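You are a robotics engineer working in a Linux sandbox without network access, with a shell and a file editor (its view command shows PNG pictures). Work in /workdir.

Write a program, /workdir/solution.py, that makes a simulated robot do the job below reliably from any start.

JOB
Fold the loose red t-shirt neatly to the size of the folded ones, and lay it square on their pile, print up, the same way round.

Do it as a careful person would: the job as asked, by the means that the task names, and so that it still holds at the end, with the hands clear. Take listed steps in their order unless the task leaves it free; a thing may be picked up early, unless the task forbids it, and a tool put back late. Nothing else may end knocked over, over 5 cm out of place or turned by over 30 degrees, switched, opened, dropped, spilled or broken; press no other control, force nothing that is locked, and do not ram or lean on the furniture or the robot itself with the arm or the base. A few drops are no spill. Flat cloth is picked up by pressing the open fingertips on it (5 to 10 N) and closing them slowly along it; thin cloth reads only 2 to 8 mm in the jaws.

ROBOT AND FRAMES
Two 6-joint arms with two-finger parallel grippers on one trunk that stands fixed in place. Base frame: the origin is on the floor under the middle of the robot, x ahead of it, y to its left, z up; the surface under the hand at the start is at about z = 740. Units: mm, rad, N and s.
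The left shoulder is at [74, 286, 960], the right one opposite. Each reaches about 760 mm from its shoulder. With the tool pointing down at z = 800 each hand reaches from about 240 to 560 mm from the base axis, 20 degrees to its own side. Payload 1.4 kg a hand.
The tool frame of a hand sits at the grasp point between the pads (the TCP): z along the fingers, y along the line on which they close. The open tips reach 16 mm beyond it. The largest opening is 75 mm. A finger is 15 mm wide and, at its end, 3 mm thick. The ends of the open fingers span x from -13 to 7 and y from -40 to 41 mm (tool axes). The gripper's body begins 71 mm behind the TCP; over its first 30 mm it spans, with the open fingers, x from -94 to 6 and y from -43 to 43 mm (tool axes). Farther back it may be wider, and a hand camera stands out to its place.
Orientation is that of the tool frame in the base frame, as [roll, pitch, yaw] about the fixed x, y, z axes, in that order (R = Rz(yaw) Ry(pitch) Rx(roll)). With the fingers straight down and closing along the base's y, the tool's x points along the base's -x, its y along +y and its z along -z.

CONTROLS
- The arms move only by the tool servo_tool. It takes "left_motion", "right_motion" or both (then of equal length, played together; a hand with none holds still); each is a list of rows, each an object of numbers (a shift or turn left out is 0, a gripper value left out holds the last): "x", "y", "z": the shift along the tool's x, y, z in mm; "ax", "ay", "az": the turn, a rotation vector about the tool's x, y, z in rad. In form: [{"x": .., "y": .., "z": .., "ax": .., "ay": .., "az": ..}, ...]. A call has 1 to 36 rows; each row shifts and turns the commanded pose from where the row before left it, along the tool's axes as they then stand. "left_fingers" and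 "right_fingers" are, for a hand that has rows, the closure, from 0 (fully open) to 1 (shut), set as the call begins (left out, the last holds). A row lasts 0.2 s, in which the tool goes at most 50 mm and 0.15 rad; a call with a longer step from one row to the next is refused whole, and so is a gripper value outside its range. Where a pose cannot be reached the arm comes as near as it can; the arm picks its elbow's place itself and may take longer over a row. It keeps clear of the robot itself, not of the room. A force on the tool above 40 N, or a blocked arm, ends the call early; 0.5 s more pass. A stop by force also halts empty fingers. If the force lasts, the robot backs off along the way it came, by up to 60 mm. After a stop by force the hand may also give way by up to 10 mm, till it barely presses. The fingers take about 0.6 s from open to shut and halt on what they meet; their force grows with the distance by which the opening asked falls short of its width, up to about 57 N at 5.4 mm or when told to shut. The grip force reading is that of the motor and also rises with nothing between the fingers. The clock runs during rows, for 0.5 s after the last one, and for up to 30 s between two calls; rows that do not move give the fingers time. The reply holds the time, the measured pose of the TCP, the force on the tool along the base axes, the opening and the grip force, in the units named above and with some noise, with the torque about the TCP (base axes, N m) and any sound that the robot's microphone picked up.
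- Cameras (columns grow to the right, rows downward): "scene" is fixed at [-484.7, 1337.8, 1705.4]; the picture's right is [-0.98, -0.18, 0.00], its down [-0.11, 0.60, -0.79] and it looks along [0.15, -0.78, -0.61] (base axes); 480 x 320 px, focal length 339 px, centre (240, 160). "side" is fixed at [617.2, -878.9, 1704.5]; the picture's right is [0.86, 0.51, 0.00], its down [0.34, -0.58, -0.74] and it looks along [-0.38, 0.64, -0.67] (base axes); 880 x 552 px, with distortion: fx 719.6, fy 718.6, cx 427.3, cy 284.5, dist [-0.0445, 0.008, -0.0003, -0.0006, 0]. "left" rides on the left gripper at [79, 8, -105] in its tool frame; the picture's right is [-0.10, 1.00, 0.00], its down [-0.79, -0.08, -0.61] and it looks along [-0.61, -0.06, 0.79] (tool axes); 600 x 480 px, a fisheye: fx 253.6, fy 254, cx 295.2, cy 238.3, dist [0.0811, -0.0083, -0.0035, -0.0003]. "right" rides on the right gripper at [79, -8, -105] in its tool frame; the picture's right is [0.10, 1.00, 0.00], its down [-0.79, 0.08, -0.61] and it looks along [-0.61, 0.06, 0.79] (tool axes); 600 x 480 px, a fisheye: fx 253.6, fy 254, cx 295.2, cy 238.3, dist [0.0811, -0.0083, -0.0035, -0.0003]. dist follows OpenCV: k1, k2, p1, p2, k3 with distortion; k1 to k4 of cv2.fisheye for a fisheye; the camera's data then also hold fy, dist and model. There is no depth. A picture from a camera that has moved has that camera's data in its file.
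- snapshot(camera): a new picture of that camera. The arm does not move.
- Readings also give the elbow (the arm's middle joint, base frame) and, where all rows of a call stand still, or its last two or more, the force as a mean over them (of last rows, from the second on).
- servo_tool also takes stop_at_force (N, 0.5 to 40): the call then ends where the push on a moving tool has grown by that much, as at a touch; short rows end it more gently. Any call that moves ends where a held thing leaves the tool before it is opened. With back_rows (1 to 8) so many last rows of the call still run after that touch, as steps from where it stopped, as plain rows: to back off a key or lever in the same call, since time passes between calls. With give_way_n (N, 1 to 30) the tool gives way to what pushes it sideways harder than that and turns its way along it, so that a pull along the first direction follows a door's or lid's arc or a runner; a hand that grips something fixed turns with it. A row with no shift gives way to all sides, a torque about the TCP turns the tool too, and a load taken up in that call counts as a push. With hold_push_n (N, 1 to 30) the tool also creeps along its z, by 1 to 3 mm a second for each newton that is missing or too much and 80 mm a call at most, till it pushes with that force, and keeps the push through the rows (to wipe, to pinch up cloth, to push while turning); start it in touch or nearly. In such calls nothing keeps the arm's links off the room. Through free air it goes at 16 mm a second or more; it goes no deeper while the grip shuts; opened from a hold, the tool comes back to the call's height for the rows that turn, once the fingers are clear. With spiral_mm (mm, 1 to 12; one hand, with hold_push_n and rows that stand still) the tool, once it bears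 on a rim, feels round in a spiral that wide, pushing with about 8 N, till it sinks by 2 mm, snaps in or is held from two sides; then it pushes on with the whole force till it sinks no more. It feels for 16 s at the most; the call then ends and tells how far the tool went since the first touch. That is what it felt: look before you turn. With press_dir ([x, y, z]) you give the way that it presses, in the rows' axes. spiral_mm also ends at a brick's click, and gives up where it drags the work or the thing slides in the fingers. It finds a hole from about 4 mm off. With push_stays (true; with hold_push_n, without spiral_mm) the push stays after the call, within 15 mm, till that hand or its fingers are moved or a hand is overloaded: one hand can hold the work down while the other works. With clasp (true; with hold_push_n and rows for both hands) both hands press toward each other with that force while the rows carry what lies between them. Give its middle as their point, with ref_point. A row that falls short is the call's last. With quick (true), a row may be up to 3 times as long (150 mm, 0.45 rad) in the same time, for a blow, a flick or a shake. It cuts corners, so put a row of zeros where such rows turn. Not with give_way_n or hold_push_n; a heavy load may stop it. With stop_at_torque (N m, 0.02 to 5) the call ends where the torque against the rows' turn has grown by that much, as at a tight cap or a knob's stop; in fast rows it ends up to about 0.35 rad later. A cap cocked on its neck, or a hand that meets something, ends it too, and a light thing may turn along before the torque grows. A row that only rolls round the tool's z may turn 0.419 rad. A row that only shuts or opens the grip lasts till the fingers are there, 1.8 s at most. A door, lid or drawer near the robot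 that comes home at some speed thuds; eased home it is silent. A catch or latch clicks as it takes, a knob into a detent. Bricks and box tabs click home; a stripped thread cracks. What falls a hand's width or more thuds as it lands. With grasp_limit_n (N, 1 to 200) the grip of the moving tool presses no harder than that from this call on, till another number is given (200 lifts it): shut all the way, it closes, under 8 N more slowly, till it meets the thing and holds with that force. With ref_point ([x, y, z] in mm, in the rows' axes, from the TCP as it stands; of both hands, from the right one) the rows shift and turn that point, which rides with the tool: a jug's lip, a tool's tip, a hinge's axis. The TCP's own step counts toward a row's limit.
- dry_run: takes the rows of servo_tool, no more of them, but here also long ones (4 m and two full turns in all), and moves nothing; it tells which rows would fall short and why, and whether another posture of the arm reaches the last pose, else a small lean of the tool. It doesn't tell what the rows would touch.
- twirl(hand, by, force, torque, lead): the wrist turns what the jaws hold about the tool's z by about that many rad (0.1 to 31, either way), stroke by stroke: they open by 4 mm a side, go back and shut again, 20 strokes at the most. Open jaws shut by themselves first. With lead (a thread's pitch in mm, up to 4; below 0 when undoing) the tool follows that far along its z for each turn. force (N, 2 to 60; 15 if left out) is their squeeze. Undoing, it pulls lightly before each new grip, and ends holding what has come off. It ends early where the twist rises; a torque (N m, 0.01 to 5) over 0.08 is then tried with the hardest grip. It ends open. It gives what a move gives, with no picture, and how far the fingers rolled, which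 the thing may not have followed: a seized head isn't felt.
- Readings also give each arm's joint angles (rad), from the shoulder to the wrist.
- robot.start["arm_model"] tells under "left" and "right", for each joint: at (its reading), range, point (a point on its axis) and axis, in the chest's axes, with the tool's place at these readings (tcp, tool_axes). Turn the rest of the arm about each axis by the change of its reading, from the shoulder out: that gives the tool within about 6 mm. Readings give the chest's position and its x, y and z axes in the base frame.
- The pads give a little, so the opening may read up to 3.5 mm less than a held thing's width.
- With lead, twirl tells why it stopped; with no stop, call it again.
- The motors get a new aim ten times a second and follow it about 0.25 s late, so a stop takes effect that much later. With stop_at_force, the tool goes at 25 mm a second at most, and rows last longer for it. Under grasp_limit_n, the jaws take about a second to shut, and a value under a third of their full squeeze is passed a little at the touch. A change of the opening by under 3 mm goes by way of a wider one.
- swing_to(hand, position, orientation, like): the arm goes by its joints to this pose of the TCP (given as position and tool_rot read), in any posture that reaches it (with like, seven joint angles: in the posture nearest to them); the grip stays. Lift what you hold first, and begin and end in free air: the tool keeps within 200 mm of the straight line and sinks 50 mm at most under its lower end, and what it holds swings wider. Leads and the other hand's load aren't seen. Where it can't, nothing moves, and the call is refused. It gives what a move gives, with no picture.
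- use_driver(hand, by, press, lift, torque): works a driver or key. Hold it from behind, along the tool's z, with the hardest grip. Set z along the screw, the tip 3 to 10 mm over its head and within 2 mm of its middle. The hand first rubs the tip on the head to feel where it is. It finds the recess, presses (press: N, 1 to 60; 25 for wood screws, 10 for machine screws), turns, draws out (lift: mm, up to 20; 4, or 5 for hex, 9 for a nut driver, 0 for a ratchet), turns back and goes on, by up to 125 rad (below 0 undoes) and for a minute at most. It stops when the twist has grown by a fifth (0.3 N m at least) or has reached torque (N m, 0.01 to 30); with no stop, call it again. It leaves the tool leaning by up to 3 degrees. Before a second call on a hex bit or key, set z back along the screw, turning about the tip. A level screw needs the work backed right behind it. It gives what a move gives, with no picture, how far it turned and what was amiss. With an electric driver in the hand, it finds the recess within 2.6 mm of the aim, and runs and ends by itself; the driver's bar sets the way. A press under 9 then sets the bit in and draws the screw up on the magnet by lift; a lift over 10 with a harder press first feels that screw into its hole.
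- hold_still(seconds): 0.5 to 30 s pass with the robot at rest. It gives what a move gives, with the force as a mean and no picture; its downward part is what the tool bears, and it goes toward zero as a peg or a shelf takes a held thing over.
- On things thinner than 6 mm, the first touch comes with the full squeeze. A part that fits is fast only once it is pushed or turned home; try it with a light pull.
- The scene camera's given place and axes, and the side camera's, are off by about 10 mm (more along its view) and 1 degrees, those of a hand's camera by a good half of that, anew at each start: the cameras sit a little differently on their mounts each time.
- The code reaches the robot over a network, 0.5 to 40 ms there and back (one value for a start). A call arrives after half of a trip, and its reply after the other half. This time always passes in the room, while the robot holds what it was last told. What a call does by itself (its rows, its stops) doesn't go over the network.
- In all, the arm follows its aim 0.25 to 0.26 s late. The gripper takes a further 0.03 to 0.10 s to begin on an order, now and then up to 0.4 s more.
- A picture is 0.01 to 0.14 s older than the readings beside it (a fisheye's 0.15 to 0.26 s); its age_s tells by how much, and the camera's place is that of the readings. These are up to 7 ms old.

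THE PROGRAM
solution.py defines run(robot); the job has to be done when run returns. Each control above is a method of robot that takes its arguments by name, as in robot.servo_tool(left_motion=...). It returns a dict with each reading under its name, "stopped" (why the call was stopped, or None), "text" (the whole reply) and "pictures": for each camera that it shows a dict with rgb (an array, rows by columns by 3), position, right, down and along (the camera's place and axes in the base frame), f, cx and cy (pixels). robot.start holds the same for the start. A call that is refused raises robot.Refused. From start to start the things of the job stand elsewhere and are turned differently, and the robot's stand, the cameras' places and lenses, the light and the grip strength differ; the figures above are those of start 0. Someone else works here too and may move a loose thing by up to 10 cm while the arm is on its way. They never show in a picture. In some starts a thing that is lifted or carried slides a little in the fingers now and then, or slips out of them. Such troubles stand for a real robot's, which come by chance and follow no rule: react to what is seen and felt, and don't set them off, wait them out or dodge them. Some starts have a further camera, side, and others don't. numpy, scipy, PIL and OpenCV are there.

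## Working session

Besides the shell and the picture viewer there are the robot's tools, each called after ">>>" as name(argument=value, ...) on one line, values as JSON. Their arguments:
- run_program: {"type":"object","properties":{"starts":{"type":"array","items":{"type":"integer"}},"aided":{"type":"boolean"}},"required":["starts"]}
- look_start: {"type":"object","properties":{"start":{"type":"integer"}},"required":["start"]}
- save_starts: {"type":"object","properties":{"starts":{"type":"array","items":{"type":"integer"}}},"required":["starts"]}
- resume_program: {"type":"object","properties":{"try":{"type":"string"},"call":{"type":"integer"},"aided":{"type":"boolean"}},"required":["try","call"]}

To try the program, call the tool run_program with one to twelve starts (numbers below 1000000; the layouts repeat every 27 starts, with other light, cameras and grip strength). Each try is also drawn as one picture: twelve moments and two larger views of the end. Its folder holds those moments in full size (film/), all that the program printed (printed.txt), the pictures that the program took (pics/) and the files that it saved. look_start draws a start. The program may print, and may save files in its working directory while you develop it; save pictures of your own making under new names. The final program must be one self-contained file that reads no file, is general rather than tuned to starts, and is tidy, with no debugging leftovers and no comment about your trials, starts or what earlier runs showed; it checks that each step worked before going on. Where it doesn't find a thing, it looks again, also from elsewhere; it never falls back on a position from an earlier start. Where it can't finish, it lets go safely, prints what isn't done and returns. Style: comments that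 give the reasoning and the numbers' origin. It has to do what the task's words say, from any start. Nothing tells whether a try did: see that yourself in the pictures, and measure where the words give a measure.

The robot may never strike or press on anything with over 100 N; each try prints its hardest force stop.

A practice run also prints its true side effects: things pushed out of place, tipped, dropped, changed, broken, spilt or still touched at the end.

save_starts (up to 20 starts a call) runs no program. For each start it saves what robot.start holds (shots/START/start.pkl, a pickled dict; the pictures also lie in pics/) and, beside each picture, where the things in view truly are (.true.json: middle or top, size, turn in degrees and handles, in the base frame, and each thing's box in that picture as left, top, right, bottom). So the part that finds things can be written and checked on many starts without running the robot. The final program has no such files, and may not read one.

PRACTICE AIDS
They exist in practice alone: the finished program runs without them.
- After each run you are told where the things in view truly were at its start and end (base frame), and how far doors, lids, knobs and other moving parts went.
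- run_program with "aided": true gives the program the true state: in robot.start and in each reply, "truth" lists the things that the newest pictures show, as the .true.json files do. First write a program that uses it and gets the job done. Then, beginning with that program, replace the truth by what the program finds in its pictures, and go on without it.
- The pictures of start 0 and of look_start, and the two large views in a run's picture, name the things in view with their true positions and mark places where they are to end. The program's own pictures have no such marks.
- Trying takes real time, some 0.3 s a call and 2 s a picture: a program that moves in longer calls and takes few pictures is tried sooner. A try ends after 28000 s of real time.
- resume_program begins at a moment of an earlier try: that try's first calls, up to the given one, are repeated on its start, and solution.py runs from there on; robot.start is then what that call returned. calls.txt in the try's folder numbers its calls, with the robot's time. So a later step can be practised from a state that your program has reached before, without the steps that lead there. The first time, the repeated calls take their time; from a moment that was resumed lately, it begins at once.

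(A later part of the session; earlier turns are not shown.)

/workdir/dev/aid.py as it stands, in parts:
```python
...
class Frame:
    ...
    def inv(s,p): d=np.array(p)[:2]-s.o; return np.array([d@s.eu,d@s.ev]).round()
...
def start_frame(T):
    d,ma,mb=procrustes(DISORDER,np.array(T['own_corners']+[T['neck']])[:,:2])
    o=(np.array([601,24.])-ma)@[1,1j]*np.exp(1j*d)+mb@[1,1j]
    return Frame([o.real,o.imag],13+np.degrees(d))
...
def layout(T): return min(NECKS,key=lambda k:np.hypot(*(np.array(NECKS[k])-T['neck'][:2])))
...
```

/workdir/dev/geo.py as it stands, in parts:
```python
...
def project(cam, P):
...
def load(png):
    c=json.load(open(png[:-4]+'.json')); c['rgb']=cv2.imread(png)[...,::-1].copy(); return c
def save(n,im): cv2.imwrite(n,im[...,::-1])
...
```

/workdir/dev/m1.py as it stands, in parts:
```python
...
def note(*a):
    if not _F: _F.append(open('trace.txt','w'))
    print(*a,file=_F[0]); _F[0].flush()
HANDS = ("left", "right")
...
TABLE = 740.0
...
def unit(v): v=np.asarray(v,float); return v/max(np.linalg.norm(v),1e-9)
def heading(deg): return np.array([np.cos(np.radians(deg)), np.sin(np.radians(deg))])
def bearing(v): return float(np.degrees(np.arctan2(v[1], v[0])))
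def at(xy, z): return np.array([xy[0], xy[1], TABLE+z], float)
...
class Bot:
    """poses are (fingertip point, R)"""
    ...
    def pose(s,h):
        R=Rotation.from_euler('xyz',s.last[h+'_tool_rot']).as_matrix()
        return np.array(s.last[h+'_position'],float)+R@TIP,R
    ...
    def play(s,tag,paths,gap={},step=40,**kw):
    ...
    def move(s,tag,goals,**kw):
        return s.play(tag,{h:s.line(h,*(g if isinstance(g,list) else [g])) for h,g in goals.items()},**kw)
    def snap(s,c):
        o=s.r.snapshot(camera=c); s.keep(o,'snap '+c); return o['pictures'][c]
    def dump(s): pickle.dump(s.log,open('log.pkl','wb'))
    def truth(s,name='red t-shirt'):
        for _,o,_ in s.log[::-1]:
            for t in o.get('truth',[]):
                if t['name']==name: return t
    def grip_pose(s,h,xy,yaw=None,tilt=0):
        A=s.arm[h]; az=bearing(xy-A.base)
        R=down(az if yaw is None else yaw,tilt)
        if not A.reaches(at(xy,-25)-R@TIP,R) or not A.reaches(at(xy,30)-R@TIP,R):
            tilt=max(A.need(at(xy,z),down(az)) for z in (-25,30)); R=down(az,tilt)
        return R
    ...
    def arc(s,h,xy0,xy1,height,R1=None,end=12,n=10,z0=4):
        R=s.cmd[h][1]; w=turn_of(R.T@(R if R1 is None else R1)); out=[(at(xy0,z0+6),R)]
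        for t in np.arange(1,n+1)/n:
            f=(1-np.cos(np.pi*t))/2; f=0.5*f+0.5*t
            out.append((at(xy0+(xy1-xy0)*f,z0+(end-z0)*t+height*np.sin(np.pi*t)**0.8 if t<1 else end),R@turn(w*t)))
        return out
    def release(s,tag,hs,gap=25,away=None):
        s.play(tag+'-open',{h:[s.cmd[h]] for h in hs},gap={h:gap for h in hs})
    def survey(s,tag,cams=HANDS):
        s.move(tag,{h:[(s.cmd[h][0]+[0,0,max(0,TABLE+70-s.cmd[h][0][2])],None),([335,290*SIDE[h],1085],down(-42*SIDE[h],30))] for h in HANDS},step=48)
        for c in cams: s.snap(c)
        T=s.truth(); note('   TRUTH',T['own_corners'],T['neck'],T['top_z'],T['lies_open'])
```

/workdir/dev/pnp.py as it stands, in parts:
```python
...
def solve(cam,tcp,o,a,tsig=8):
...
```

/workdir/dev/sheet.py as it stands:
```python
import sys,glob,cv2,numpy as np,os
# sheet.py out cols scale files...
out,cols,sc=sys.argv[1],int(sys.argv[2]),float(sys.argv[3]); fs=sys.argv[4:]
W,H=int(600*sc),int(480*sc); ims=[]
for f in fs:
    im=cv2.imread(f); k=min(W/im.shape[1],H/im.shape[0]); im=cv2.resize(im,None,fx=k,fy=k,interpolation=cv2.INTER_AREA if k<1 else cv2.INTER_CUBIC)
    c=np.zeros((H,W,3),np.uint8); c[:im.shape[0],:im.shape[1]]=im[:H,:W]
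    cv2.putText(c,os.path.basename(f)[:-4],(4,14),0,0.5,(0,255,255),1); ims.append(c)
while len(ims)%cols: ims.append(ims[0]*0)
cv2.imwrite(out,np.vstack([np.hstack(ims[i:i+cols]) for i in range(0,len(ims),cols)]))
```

View /workdir/view/a.png

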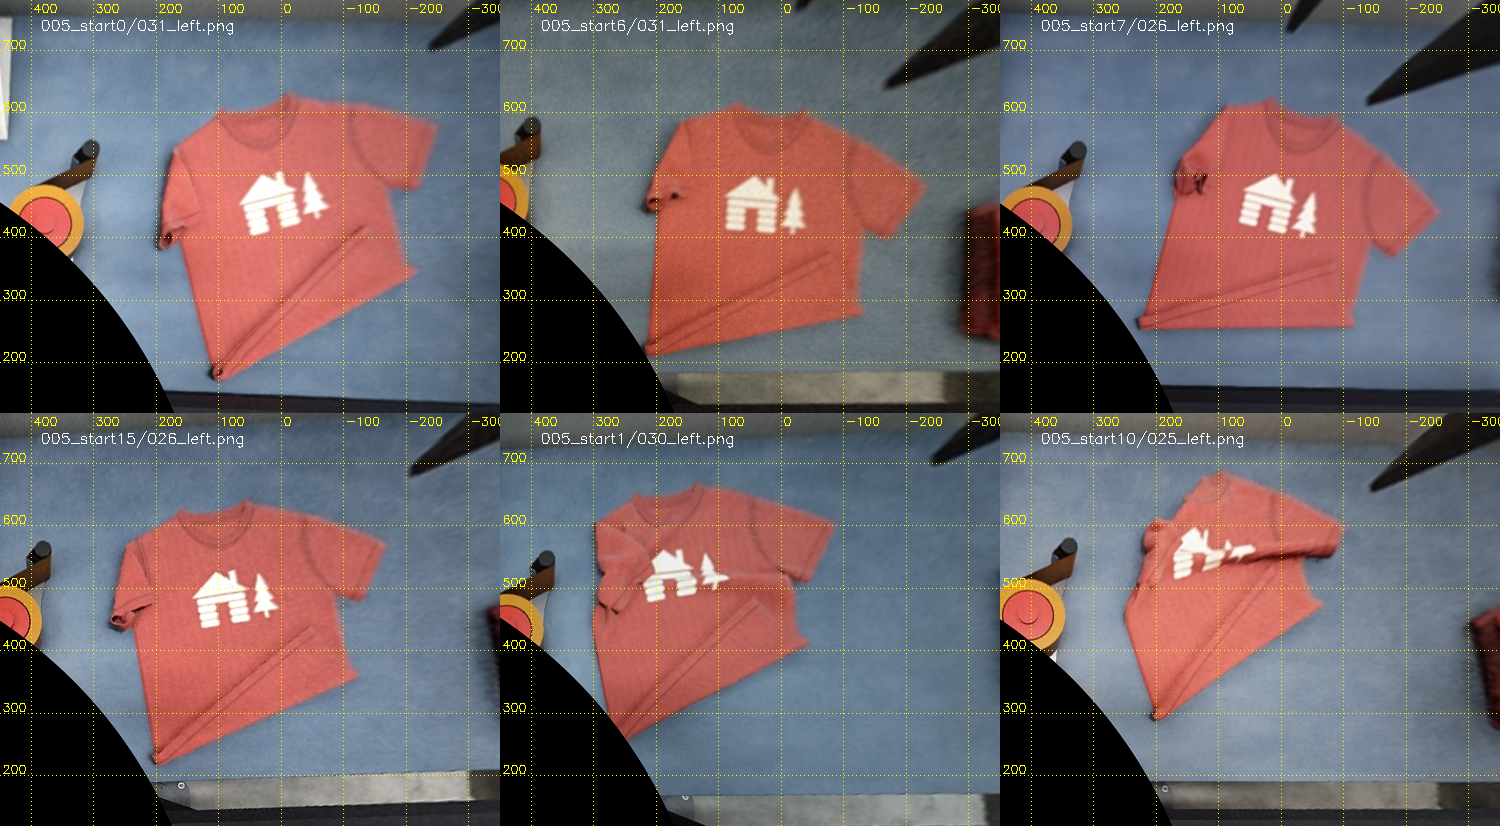

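```bash
cd /workdir; python3 - <<'E'
import pickle,numpy as np
for s in (0,1,10,20):
    L=pickle.load(open(f'runs/005_start{s}/log.pkl','rb'))
    for i,(tag,o,c) in enumerate(L):
        if tag=='cuff-shut':
            R=c['left'][1]; print(s,'tilt',np.degrees(np.arccos(-R[2,2])).round(), o['text'][:900] if s in(0,1) else o['text'][:200]); print(list(o)) if s==0 else 0
E
for s in 0 6 7 15 1 5 10 20; do echo == $s;  grep -E -- "-shut" -B2 runs/005_start$s/trace.txt | grep -E -- "-dn|-shut" | awk '{print $1,$2,$4,$(NF-4),$(NF-3),$(NF-2),$(NF-1),$NF}' | sed 's/F=\[[^,]*, [^,]*,//' | tr '\n' ';' | cut -c1-900; echo; done
```

```text
0 tilt 0.0 clock: 11.3
left_position: [431.7, 76.0, 761.0]
left_tool_rot: [-3.122, 0.01, -2.742]
left_force: [0.9, 0.2, 5.9]
left_mean force: [1.22, 0.19, 6.07]
left_wrist_torque: [0.02, 0.01, -0.01]
left_finger_gap: 3.5
left_finger_force: 15.0
left_joint angles: [0.464, 0.932, 0.0, 1.356, 0.831, 1.566, 0.864]
left_elbow: [267.1, 196.0, 1118.1]
right_position: [328.4, -297.3, 1093.4]
right_tool_rot: [3.138, 0.515, -2.419]
right_force: [-0.6, -1.5, -1.4]
right_mean force: [0.02, 0.42, -0.72]
right_wrist_torque: [-0.03, -0.03, -0.04]
right_finger_gap: 74.9
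right_finger_force: 0.0
right_joint angles: [-0.113, -0.14, 0.0, 1.51, 1.41, 1.194, -0.766]
right_elbow: [43.1, -298.0, 1221.0]
left joints allow a turn about the tool's z of: [2.967, -1.047]
chest position: [-0.2, -0.0, 960.1]
chest axes: [[1.0, 0.0, 0.0001], [0.0, 1.0, 0.0], [-0.0001, 0.0, 1.0]]
['stopped', 'text', 'clock', 'left_position', 'left_tool_rot', 'left_force', 'left_mean force', 'left_wrist_torque', 'left_finger_gap', 'left_finger_force', 'left_joint angles', 'left_elbow', 'right_position', 'right_tool_rot', 'right_force', 'right_mean force', 'right_wrist_torque', 'right_finger_gap', 'right_finger_force', 'right_joint angles', 'right_elbow', "left joints allow a turn about the tool's z of", 'chest position', 'chest axes', 'truth']
1 tilt 2.0 clock: 6.6
left_position: [515.6, 133.3, 760.4]
left_tool_rot: [-3.136, 0.051, 2.789]
left_force: [0.0, 0.7, 3.2]
left_mean force: [-0.69, 0.3, 4.0]
left_wrist_torque: [0.05, 0.01, 0.0]
left_finger_gap: 3.2
left_finger_force: 52.8
left_joint angles: [0.349, 1.229, 0.0, 0.766, 1.096, 1.566, -0.003]
left_elbow: [311.9, 208.1, 1049.0]
right_position: [326.9, -297.6, 1093.3]
right_tool_rot: [3.14, 0.513, -2.416]
right_force: [-0.2, -0.3, -1.2]
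right_mean force: [-0.1, 0.37, -1.0]
right_wrist_torque: [-0.01, -0.02, -0.02]
right_finger_gap: 75.0
right_finger_force: 0.1
right_joint angles: [-0.113, -0.145, 0.0, 1.513, 1.412, 1.196, -0.77]
right_elbow: [42.1, -297.9, 1221.0]
left joints allow a turn about the tool's z of: [2.094, -2.094]
chest position: [-0.2, -0.0, 960.1]
chest axes: [[1.0, 0.0, 0.0001], [0.0, 1.0, 0.0], [-0.0001, 0.0, 1.0]]
10 tilt 14.0 clock: 7.7
left_position: [545.8, 55.0, 759.9]
left_tool_rot: [-3.14, 0.274, 2.672]
left_force: [-2.4, 1.1, 3.6]
left_mean force: [-2.34, 1.58, 4.38]
left_wrist_torque: [0.01, -0.01, 0.0]
left_finger_
20 tilt 0.0 clock: 6.4
left_position: [501.7, 146.9, 759.6]
left_tool_rot: [-3.126, 0.017, -3.07]
left_force: [2.3, -0.8, 5.2]
left_mean force: [1.82, -0.74, 5.24]
left_wrist_torque: [0.0, 0.02, -0.01]
left_finge
== 0
runs/005_start0/trace.txt:cuff-shut t=11.3 l  5.9] gap=3.5 gf=15.0;runs/005_start0/trace.txt:hem-shut t=23.5 l  4.5] gap=1.0 gf=0.1;runs/005_start0/trace.txt:hem-shut t=23.5 r  3.8] gap=0.0 gf=0.7;runs/005_start0/trace.txt:sleeves-shut t=47.1 l  0.7] gap=0.0 gf=43.7;runs/005_start0/trace.txt:sleeves-shut t=47.1 r  1.6] gap=0.0 gf=43.4;runs/005_start0/trace.txt:half-shut t=61.6 l  1.0] gap=0.0 gf=44.0;runs/005_start0/trace.txt:half-shut t=61.6 r  0.6] gap=0.0 gf=44.0;runs/005_start0/trace.txt:packet-shut t=78.4 r  2.3] gap=3.5 gf=14.6;

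== 6
runs/005_start6/trace.txt:cuff-shut t=10.9 l  4.9] gap=2.7 gf=15.1;runs/005_start6/trace.txt:hem-shut t=23.2 l  1.0] gap=0.0 gf=0.1;runs/005_start6/trace.txt:hem-shut t=23.2 r  2.9] gap=0.0 gf=40.6;runs/005_start6/trace.txt:sleeves-shut t=46.3 l  -0.5] gap=0.0 gf=45.6;runs/005_start6/trace.txt:sleeves-shut t=46.3 r  0.4] gap=0.0 gf=45.6;runs/005_start6/trace.txt:half-shut t=63.1 l  0.6] gap=0.0 gf=45.1;runs/005_start6/trace.txt:half-shut t=63.1 r  0.0] gap=0.0 gf=45.2;runs/005_start6/trace.txt:packet-shut t=80.8 r  2.5] gap=3.5 gf=13.4;

== 7
runs/005_start7/trace.txt:cuff-shut t=11.5 l  3.2] gap=2.9 gf=25.0;runs/005_start7/trace.txt:hem-shut t=24.3 l  1.0] gap=0.0 gf=0.1;runs/005_start7/trace.txt:hem-shut t=24.3 r  4.3] gap=0.0 gf=40.7;runs/005_start7/trace.txt:sleeves-shut t=40.6 l  -0.9] gap=0.0 gf=42.3;runs/005_start7/trace.txt:sleeves-shut t=40.6 r  -0.9] gap=0.0 gf=42.2;runs/005_start7/trace.txt:corners-shut t=61.3 l  5.9] gap=0.0 gf=41.9;runs/005_start7/trace.txt:corners-shut t=61.3 r  7.2] gap=2.2 gf=9.6;runs/005_start7/trace.txt:half-shut t=77.9 l  0.9] gap=0.0 gf=42.3;runs/005_start7/trace.txt:half-shut t=77.9 r  0.2] gap=0.0 gf=40.7;runs/005_start7/trace.txt:packet-shut t=90.1 r  5.3] gap=2.9 gf=55.2;

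== 15
runs/005_start15/trace.txt:cuff-shut t=12.0 l  4.5] gap=2.4 gf=13.7;runs/005_start15/trace.txt:hem-shut t=25.4 l  4.9] gap=0.0 gf=0.6;runs/005_start15/trace.txt:hem-shut t=25.4 r  3.9] gap=1.0 gf=0.3;runs/005_start15/trace.txt:sleeves-shut! t=42.9 l  0.3] gap=0.0 gf=41.5;runs/005_start15/trace.txt:sleeves-shut! t=42.9 r  0.0] gap=0.0 gf=41.6;runs/005_start15/trace.txt:corners-shut t=64.6 l  0.5] gap=0.0 gf=41.6;runs/005_start15/trace.txt:corners-shut t=64.6 r  2.4] gap=0.7 gf=1.8;runs/005_start15/trace.txt:half-shut t=84.6 l  0.1] gap=0.0 gf=41.1;runs/005_start15/trace.txt:half-shut t=84.6 r  0.2] gap=0.0 gf=37.7;runs/005_start15/trace.txt:packet-shut t=105.1 r  2.5] gap=2.6 gf=21.4;

== 1
runs/005_start1/trace.txt:cuff-shut t=6.6 l  3.2] gap=3.2 gf=52.8;runs/005_start1/trace.txt:hem-shut t=15.0 l  0.2] gap=0.0 gf=39.1;runs/005_start1/trace.txt:hem-shut t=15.0 r  0.9] gap=0.0 gf=41.0;runs/005_start1/trace.txt:sleeves-shut! t=38.9 l  -0.5] gap=0.0 gf=40.9;runs/005_start1/trace.txt:sleeves-shut! t=38.9 r  0.5] gap=0.0 gf=40.6;runs/005_start1/trace.txt:half-shut t=54.7 l  -0.2] gap=0.0 gf=40.8;runs/005_start1/trace.txt:half-shut t=54.7 r  -0.3] gap=0.0 gf=40.5;runs/005_start1/trace.txt:packet-shut! t=68.2 r  -0.6] gap=0.0 gf=40.6;

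== 5
runs/005_start5/trace.txt:cuff-shut t=7.2 l  5.6] gap=0.4 gf=58.3;runs/005_start5/trace.txt:hem-shut t=15.9 l  2.9] gap=1.7 gf=57.8;runs/005_start5/trace.txt:hem-shut t=15.9 r  5.1] gap=0.0 gf=44.7;runs/005_start5/trace.txt:sleeves-shut t=39.6 l  0.2] gap=0.0 gf=44.7;runs/005_start5/trace.txt:sleeves-shut t=39.6 r  0.4] gap=0.0 gf=44.1;runs/005_start5/trace.txt:half-shut t=59.4 l  8.2] gap=0.0 gf=44.2;runs/005_start5/trace.txt:half-shut t=59.4 r  4.1] gap=0.0 gf=45.0;runs/005_start5/trace.txt:packet-shut t=66.2 r  2.5] gap=0.0 gf=44.5;

== 10
runs/005_start10/trace.txt:cuff-shut t=7.7 l  3.6] gap=5.0 gf=57.1;runs/005_start10/trace.txt:hem-shut t=16.0 l  -0.3] gap=0.0 gf=43.9;runs/005_start10/trace.txt:hem-shut t=16.0 r  0.1] gap=0.0 gf=43.8;runs/005_start10/trace.txt:sleeves-shut! t=33.8 l  0.9] gap=0.0 gf=43.9;runs/005_start10/trace.txt:sleeves-shut! t=33.8 r  1.2] gap=0.0 gf=44.2;runs/005_start10/trace.txt:corners-shut t=51.7 l  0.0] gap=0.0 gf=44.1;runs/005_start10/trace.txt:corners-shut t=51.7 r  7.1] gap=3.5 gf=56.8;runs/005_start10/trace.txt:half-shut t=69.0 l  0.8] gap=0.0 gf=43.2;runs/005_start10/trace.txt:half-shut t=69.0 r  0.2] gap=0.0 gf=39.7;runs/005_start10/trace.txt:packet-shut t=87.1 r  5.9] gap=6.5 gf=25.7;

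== 20
runs/005_start20/trace.txt:cuff-shut t=6.4 l  5.2] gap=2.8 gf=59.8;runs/005_start20/trace.txt:hem-shut t=19.4 l  -0.1] gap=0.0 gf=46.1;runs/005_start20/trace.txt:hem-shut t=19.4 r  4.1] gap=2.4 gf=11.4;runs/005_start20/trace.txt:sleeves-shut t=43.8 l  0.0] gap=0.0 gf=46.0;runs/005_start20/trace.txt:sleeves-shut t=43.8 r  18.7] gap=0.0 gf=45.5;runs/005_start20/trace.txt:half-shut t=67.5 l  3.1] gap=2.8 gf=15.5;runs/005_start20/trace.txt:half-shut t=67.5 r  1.1] gap=0.0 gf=46.1;runs/005_start20/trace.txt:packet-shut t=81.2 r  1.2] gap=1.6 gf=59.8;
grep: -B2: No such file or directory
grep: -B2: No such file or directory
grep: -B2: No such file or directory
grep: -B2: No such file or directory
grep: -B2: No such file or directory
grep: -B2: No such file or directory
grep: -B2: No such file or directory
grep: -B2: No such file or directory
```

```bash
cd /workdir; python3 - <<'E'
import sys,glob; sys.path.insert(0,'dev')
from geo import *
ims=[]
for s,c in ((0,(440,170)),(6,(480,180)),(7,(490,150)),(15,(480,230)),(1,(540,240)),(10,(560,190))):
    f=sorted(glob.glob(f'runs/005_start{s}/pics/*_left.png'))[2]; cam=load(f)
    u,v=project(cam,[c[0],c[1],745])[0].astype(int); im=cam['rgb'][v-60:v+60,u-60:u+60]
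    ims.append(cv2.resize(np.clip(im*1.2,0,255).astype(np.uint8),None,fx=4,fy=4,interpolation=cv2.INTER_CUBIC))
save('view/a.png',np.vstack([np.hstack(ims[:3]),np.hstack(ims[3:])]))
E
python3 dev/sheet.py view/b.png 3 0.85 runs/005_start0/pics/0{67,70,74}_side.png runs/005_start0/pics/0{68,71}_left.png runs/005_start0/pics/082_side.png
```

```text
(no output)
```

View /workdir/view/a.png

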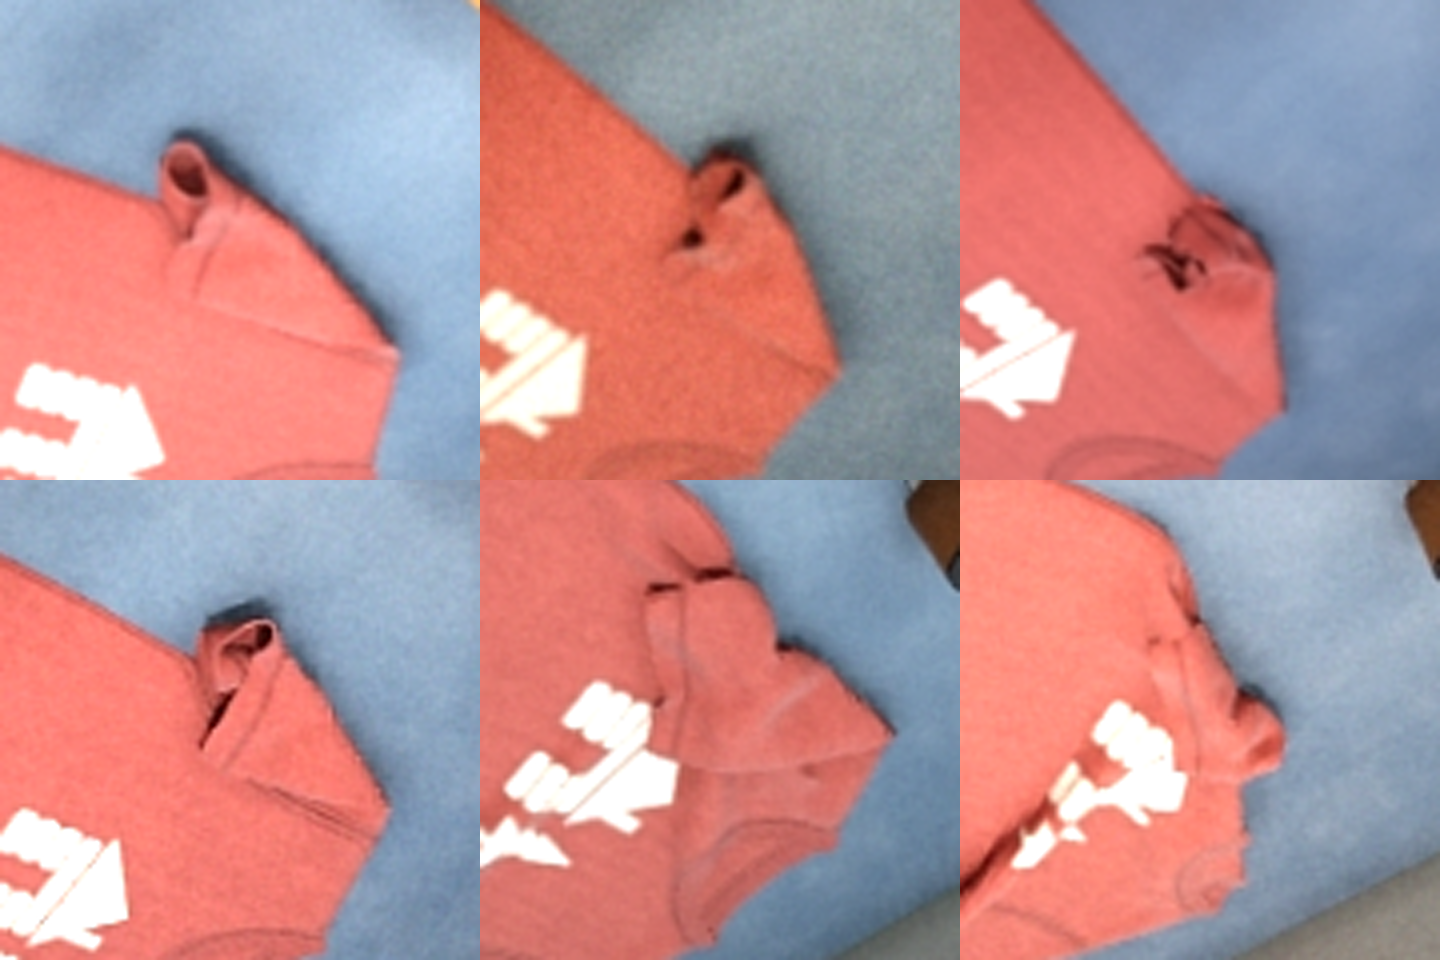

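View /workdir/view/b.png

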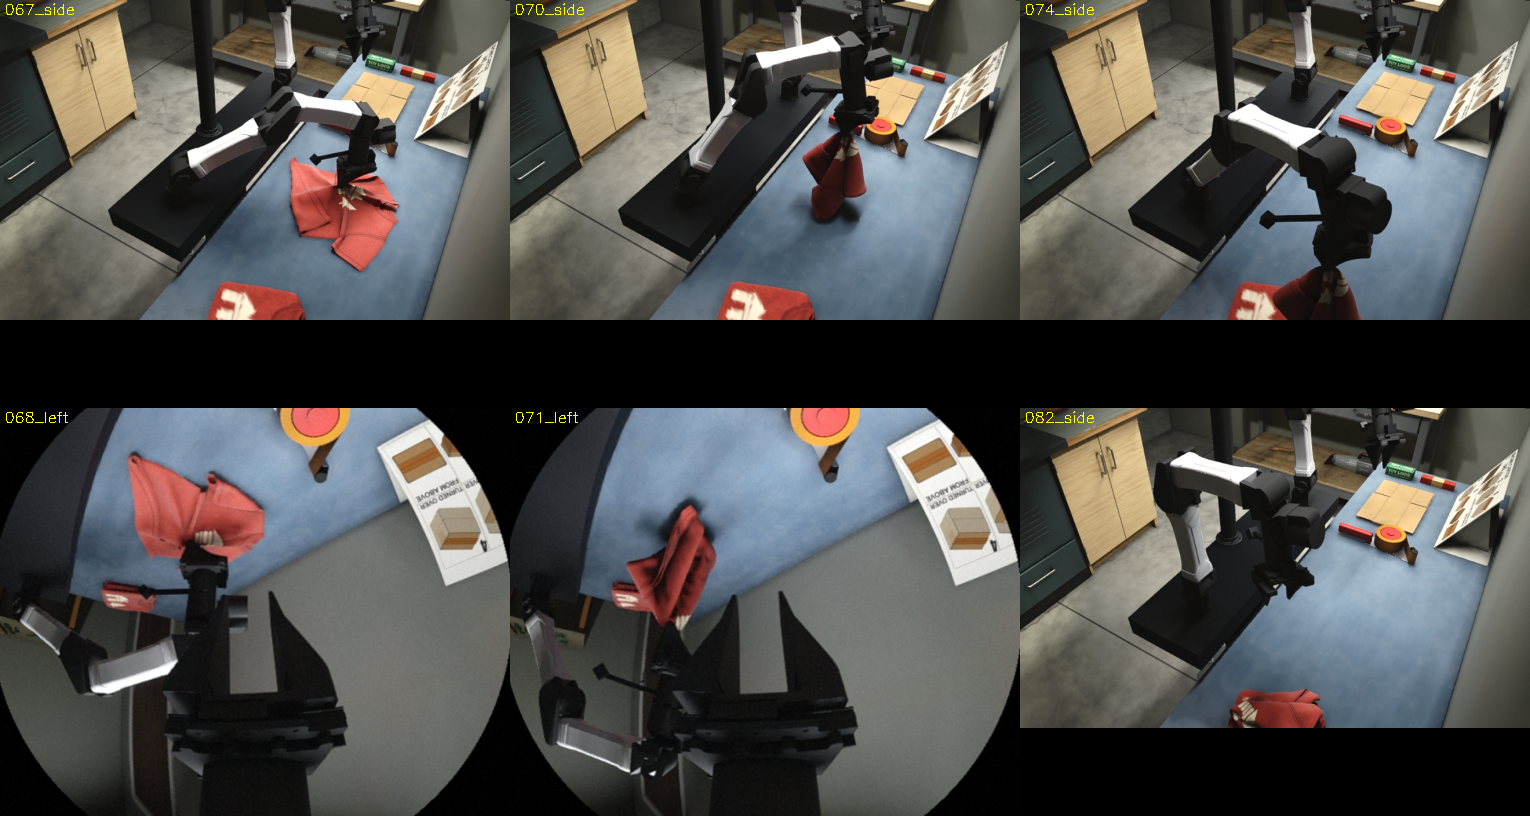

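```bash
cd /workdir; for s in 0 6 7 15 1 5 10 20; do echo $s $(grep " r=" runs/005_start$s/trace.txt | tail -1 | cut -c1-30) $(stat -c %y runs/005_start$s/film.png | cut -c12-19); done; grep -E "^(s1|sleeves-hov|half-hov|hem-hov|hang)" runs/005_start{0,15,20}/trace.txt | cut -c10-150; python3 - <<'E'
import pickle,numpy as np
s=pickle.load(open('/workdir/shots/0/start.pkl','rb'))
m=s['arm_model']['right']
for k in m: print(k,np.round(m[k],2).tolist())
E
```

```text
0 pile t=92.3 r=715 r p=[ 00:00:00
6 pile t=94.2 r=698 r p=[ 00:00:00
7 pile t=105.1 r=819 r p=[ 00:00:00
15 pile t=118.9 r=871 r p=[ 00:00:00
1 pile t=83.2 r=295 r p=[ 00:00:00
5 pile! t=70.0 r=783 r p=[2 00:00:00
10 pile t=101.5 r=784 r p=[ 00:00:00
20 pile t=96.3 r=710 r p=[ 00:00:00
start0/trace.txt:hem-hov    t=17.1 r=193 l p=[181  80 766] off=[4 0 4] rot=[-0.4 -0.8 -0.2] F=[-0.1, 0.0, 0.6] gap=30.4 gf=0.1 
start0/trace.txt:hem-hov    t=17.1 r=193 r p=[ 389 -129  769] off=[5 1 7] rot=[ 0.9 -0.7  0. ] F=[0.3, 0.6, 0.7] gap=29.8 gf=0.0 
start0/trace.txt:hang       t=28.0 r=354 l p=[ 241  171 1173] off=[ 1 -2 -2] rot=[ 0.2  0.5 -0.4] F=[1.4, -0.5, 1.0] gap=0.0 gf=43.6 
start0/trace.txt:hang       t=28.0 r=354 r p=[ 241 -111 1170] off=[ 1  2 -5] rot=[-0.6  0.6  0.2] F=[0.6, 0.1, -1.7] gap=0.0 gf=0.2 
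start0/trace.txt:s1         t=42.8 r=397 l p=[ 337  289 1080] off=[ 2 -1 -5] rot=[0.2 0.5 0.2] F=[0.7, -0.8, -1.5] gap=30.1 gf=0.2 
start0/trace.txt:s1         t=42.8 r=397 r p=[ 336 -289 1080] off=[ 1  1 -5] rot=[-0.3  0.8 -0.2] F=[-1.0, 0.0, -2.2] gap=30.1 gf=0.1 
start0/trace.txt:sleeves-hov! t=45.1 r=404 l p=[438  50 941] off=[-83 211 179] rot=[4.4 3.8 2. ] F=[1.8, -1.0, -0.3] gap=30.1 gf=0.0 stopped 
start0/trace.txt:sleeves-hov! t=45.1 r=404 r p=[392  -4 937] off=[ -54 -265  175] rot=[-8.2  7.  -7.3] F=[0.2, 0.4, -0.1] gap=30.1 gf=0.2 sto
start0/trace.txt:half-hov!  t=59.2 r=428 l p=[269  80 947] off=[ 45 145 185] rot=[ -1.8   2.9 -16.7] F=[-0.2, 0.3, -1.4] gap=30.1 gf=0.0 stop
start0/trace.txt:half-hov!  t=59.2 r=428 r p=[262 -83 930] off=[  62 -152  168] rot=[-0.7  2.4 14.9] F=[-0.7, -0.9, -0.7] gap=30.1 gf=0.0 sto
start0/trace.txt:hang       t=81.9 r=619 r p=[ 380    4 1012] off=[ 0  4 -8] rot=[-0.6  0.7  0.6] F=[-0.7, -0.5, -1.1] gap=3.2 gf=14.2 
start15/trace.txt:hem-hov    t=18.1 r=266 l p=[225 176 766] off=[5 2 4] rot=[-0.  -0.9 -0.1] F=[-0.7, 0.3, 1.1] gap=30.5 gf=0.2 
start15/trace.txt:hem-hov    t=18.1 r=266 r p=[395 -64 767] off=[4 1 5] rot=[ 1.  -0.6  0.5] F=[0.5, 0.6, 0.6] gap=30.2 gf=0.1 
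start15/trace.txt:hang       t=29.3 r=394 l p=[ 241  172 1168] off=[ 1 -1 -7] rot=[ 0.2  0.4 -0.4] F=[0.5, 0.8, -0.6] gap=0.0 gf=0.1 
start15/trace.txt:hang       t=29.3 r=394 r p=[ 241 -108 1174] off=[ 1  5 -1] rot=[-0.3  0.6  0.4] F=[0.4, -1.7, -1.9] gap=1.0 gf=0.0 
start15/trace.txt:s1         t=38.1 r=409 l p=[ 336  293 1079] off=[ 1  3 -6] rot=[0.2 1.  0.4] F=[-0.1, -0.2, -1.4] gap=30.0 gf=0.1 
start15/trace.txt:s1         t=38.1 r=409 r p=[ 337 -288 1085] off=[2 2 0] rot=[-0.   0.9 -0.3] F=[1.1, -0.7, 1.7] gap=30.0 gf=0.2 
start15/trace.txt:sleeves-hov! t=40.9 r=416 l p=[ 398  147 1003] off=[-119  263  241] rot=[ 0.7  0.5 -0.1] F=[0.5, 0.2, 0.3] gap=30.0 gf=0.0 
start15/trace.txt:sleeves-hov! t=40.9 r=416 r p=[ 387 -118 1021] off=[-131 -430  259] rot=[-63.4  45.8 -21.2] F=[0.1, -0.9, 0.5] gap=30.0 gf=
start15/trace.txt:half-hov!  t=80.8 r=647 l p=[605 100 843] off=[-10  73  81] rot=[ 7.4 -4.4  3.9] F=[-2.2, 10.5, -2.0] gap=29.3 gf=0.0 
start15/trace.txt:half-hov!  t=80.8 r=647 r p=[609  92 841] off=[ -7 -71  79] rot=[-5.8 -2.  -5.2] F=[-3.8, -9.1, 2.6] gap=30.0 gf=0.0 
start15/trace.txt:hang       t=108.7 r=805 r p=[ 378    4 1023] off=[-2  4  3] rot=[ 0.4 -0.1  1.3] F=[2.5, 1.7, 1.1] gap=2.4 gf=20.8 
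start20/trace.txt:hem-hov    t=12.7 r=108 l p=[264 231 764] off=[2 0 2] rot=[-0.3 -0.7 -0.1] F=[0.1, 1.1, 1.0] gap=40.0 gf=0.1 
start20/trace.txt:hem-hov    t=12.7 r=108 r p=[393 -34 772] off=[ 3  1 10] rot=[ 0.6 -0.8  0. ] F=[0.5, 0.1, -0.3] gap=40.0 gf=0.1 
start20/trace.txt:hang       t=23.2 r=259 l p=[ 239  169 1170] off=[-1 -4 -5] rot=[ 0.2  0.6 -0.3] F=[1.0, 0.4, -0.1] gap=0.0 gf=45.7 
start20/trace.txt:hang       t=23.2 r=259 r p=[ 242 -110 1170] off=[ 2  3 -5] rot=[-0.6  1.1  0.8] F=[1.3, -0.2, -0.8] gap=2.4 gf=9.8 
start20/trace.txt:s1         t=38.3 r=408 l p=[ 336  289 1079] off=[ 1 -1 -6] rot=[0.4 0.9 0.3] F=[1.4, -0.2, 0.9] gap=40.0 gf=0.0 
start20/trace.txt:s1         t=38.3 r=408 r p=[ 337 -291 1077] off=[ 2 -1 -8] rot=[-0.5  0.6 -0.6] F=[0.0, -0.3, -0.7] gap=40.0 gf=0.0 
start20/trace.txt:sleeves-hov! t=41.4 r=416 l p=[308  56 774] off=[ 1  5 12] rot=[ 0.6 -0.2 -0.1] F=[0.6, 0.1, -1.3] gap=40.0 gf=0.1 stopped 
start20/trace.txt:sleeves-hov! t=41.4 r=416 r p=[ 475 -341  782] off=[ 4  3 20] rot=[ 0.6 -0.9  0.9] F=[1.7, 0.2, 0.6] gap=40.0 gf=0.0 stoppe
start20/trace.txt:half-hov!  t=59.0 r=465 l p=[283 -65 874] off=[ 11  56 112] rot=[-4.2 -7.1 -5.5] F=[0.3, -1.7, 0.7] gap=40.0 gf=0.1 stopped
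start20/trace.txt:half-hov!  t=59.0 r=465 r p=[ 322 -245  864] off=[ -2   1 102] rot=[ 2.2 -4.8  7.4] F=[0.6, 0.2, -0.7] gap=40.0 gf=0.1 stop
start20/trace.txt:hang       t=85.6 r=646 r p=[ 376    8 1020] off=[-4  8  0] rot=[-1.8 -0.4  1.8] F=[-0.3, -1.5, -1.2] gap=1.6 gf=59.4 
at [0.45, 0.12, 0.0, 1.51, 1.5, 1.56, 0.44]
range [[-2.58, 3.02], [-1.54, 2.06], [0.0, 0.0], [0.03, 3.05], [-1.54, 1.54], [0.03, 3.11], [-2.06, 2.06]]
point [[60.0, -300.0, -40.9], [78.0, -291.3, 0.0], [78.0, -291.3, 0.0], [107.2, -277.3, 262.0], [331.0, -169.8, 306.4], [367.1, -152.5, 232.7], [331.6, -169.3, 197.1]]
axis [[0.0, 0.0, 1.0], [-0.43, 0.9, 0.0], [0.0, 0.0, 0.0], [-0.43, 0.9, 0.0], [-0.43, 0.9, 0.0], [-0.9, -0.43, -0.01], [0.0, 0.01, -1.0]]Traceback (most recent call last):
  File "<stdin>", line 4, in <module>
    return _wrapfunc(a, 'round', decimals=decimals, out=out)
    return _wrapit(obj, method, *args, **kwds)
    result = getattr(arr, method)(*args, **kwds)
numpy._core._exceptions._UFuncOutputCastingError: Cannot cast ufunc 'multiply' output from dtype('float64') to dtype('bool') with casting rule 'same_kind'
```

```bash
cd /workdir/dev; cat >> aid.py <<'E'
def corner_spot(corner,e1,e2,yaw,gap,margin=3):
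    """nearest spot to a corner at which both fingertips stand on the cloth"""
    c=heading(yaw+90); t=heading(yaw); e1=unit(e1); e2=unit(e2)
    N=np.array([unit(e2-e1*(e1@e2)),unit(e1-e2*(e1@e2))])
    return corner+np.linalg.solve(N,margin+(gap/2+1.5)*np.abs(N@c)+4*np.abs(N@t))
def yaw_of(R): return bearing([R[1,1],-R[0,1]])
def pick_yaw(b,h,xy,want):
    az=bearing(xy-b.arm[h].base); return az+(want-az+90)%180-90
def shut(b,tag,hs,mode,G):
    still={h:[b.cmd[h]] for h in hs}
    if mode=='auto': b.play(tag,still,gap={h:0 for h in hs})
    elif mode=='limit':
        b.play(tag+'0',still,gap={h:0 for h in hs},grasp_limit_n=7); b.play(tag,still,gap={h:0 for h in hs},grasp_limit_n=20)
    else:
        for g in np.arange(G-5,4,-5): b.play(tag+str(g),still,gap={h:g for h in hs})
        b.play(tag,still,gap={h:0 for h in hs})
def press(b,tag,goals,gap,force):
    b.move(tag+'-hov',{h:[(at(xy,max(60,min(b.cmd[h][0][2]-TABLE,90))),R),(at(xy,20),R)] for h,(xy,R) in goals.items()},gap={h:gap for h in goals},step=48)
    g={}
    for h,(xy,R) in goals.items():
        r=np.linalg.norm(xy-b.arm[h].base); off=b.pose(h)[0]-b.cmd[h][0]; off[2]=0
        g[h]=(at(xy,4-force*(0.6+(r/350)**2))-0.9*off,R)
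    b.move(tag+'-dn',g,step=14)
E
cat > e4.py <<'E'
VAR={0:('auto',24,6,0),6:('limit',24,6,0),7:('step',24,6,0),9:('step',24,3,0),13:('limit',32,3,0),14:('auto',24,6,90)}
def run(robot):
    b=Bot(robot); T=b.truth(); k=layout(T); mode,G,F,across=VAR.get(k,VAR[0]); note('layout',k,VAR.get(k))
    try:
        W=start_frame(T); D=lambda u,v:u*W.eu+v*W.ev
        folded={'left':(3,(.74,.67),(-.63,.77)),'right':(1,(-.586,.81),(-.845,-.535))}
        flat={'left':(3,(.5,-.86),(-.84,-.54)),'right':(1,(0,1),(1,0))}
        ends={'unfold':{'left':(-96,244),'right':(-402,-152)},'fold':{'left':(-131,55),'right':(-240,-104)}}
        for cyc,(state,what) in enumerate([(folded,'unfold'),(flat,'fold'),(folded,'unfold')]):
            T=b.truth(); g={}
            for h,(i,e1,e2) in state.items():
                c=np.array(T['own_corners'][i][:2]); e1=D(*e1); e2=D(*e2)
                yaw=pick_yaw(b,h,c,bearing(e1+e2)+across)
                if c[0]<260: yaw=np.clip(yaw,-25,25)
                R=b.grip_pose(h,c,yaw,-np.clip((240-c[0])/4,0,25))
                g[h]=(corner_spot(c,e1,e2,yaw_of(R),G),R)
            press(b,what,g,G,F)
            if cyc==0:
                for h in HANDS: b.snap(h)
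            shut(b,what+'-shut',HANDS,mode,G)
            arcs={h:b.arc(h,g[h][0],W(*ends[what][h]),80,end=32) for h in HANDS}
            b.play('lift',{h:arcs[h][:2] for h in HANDS},step=25)
            for h in HANDS: b.snap(h)
            b.play(what,{h:arcs[h][2:] for h in HANDS},step=30)
            b.release(what,HANDS,G+6)
            b.survey('s%d'%cyc,['left'])
            T=b.truth(); note('   moved',W.inv(T['neck']),[W.inv(c) for c in T['own_corners']])
            W=Frame(T['neck'][:2],W.a)
    finally: b.dump()
E
cat m1.py aid.py e4.py > ../solution.py; python3 fake.py 0 6 7 9 13 14
```

```text
(no output)
```

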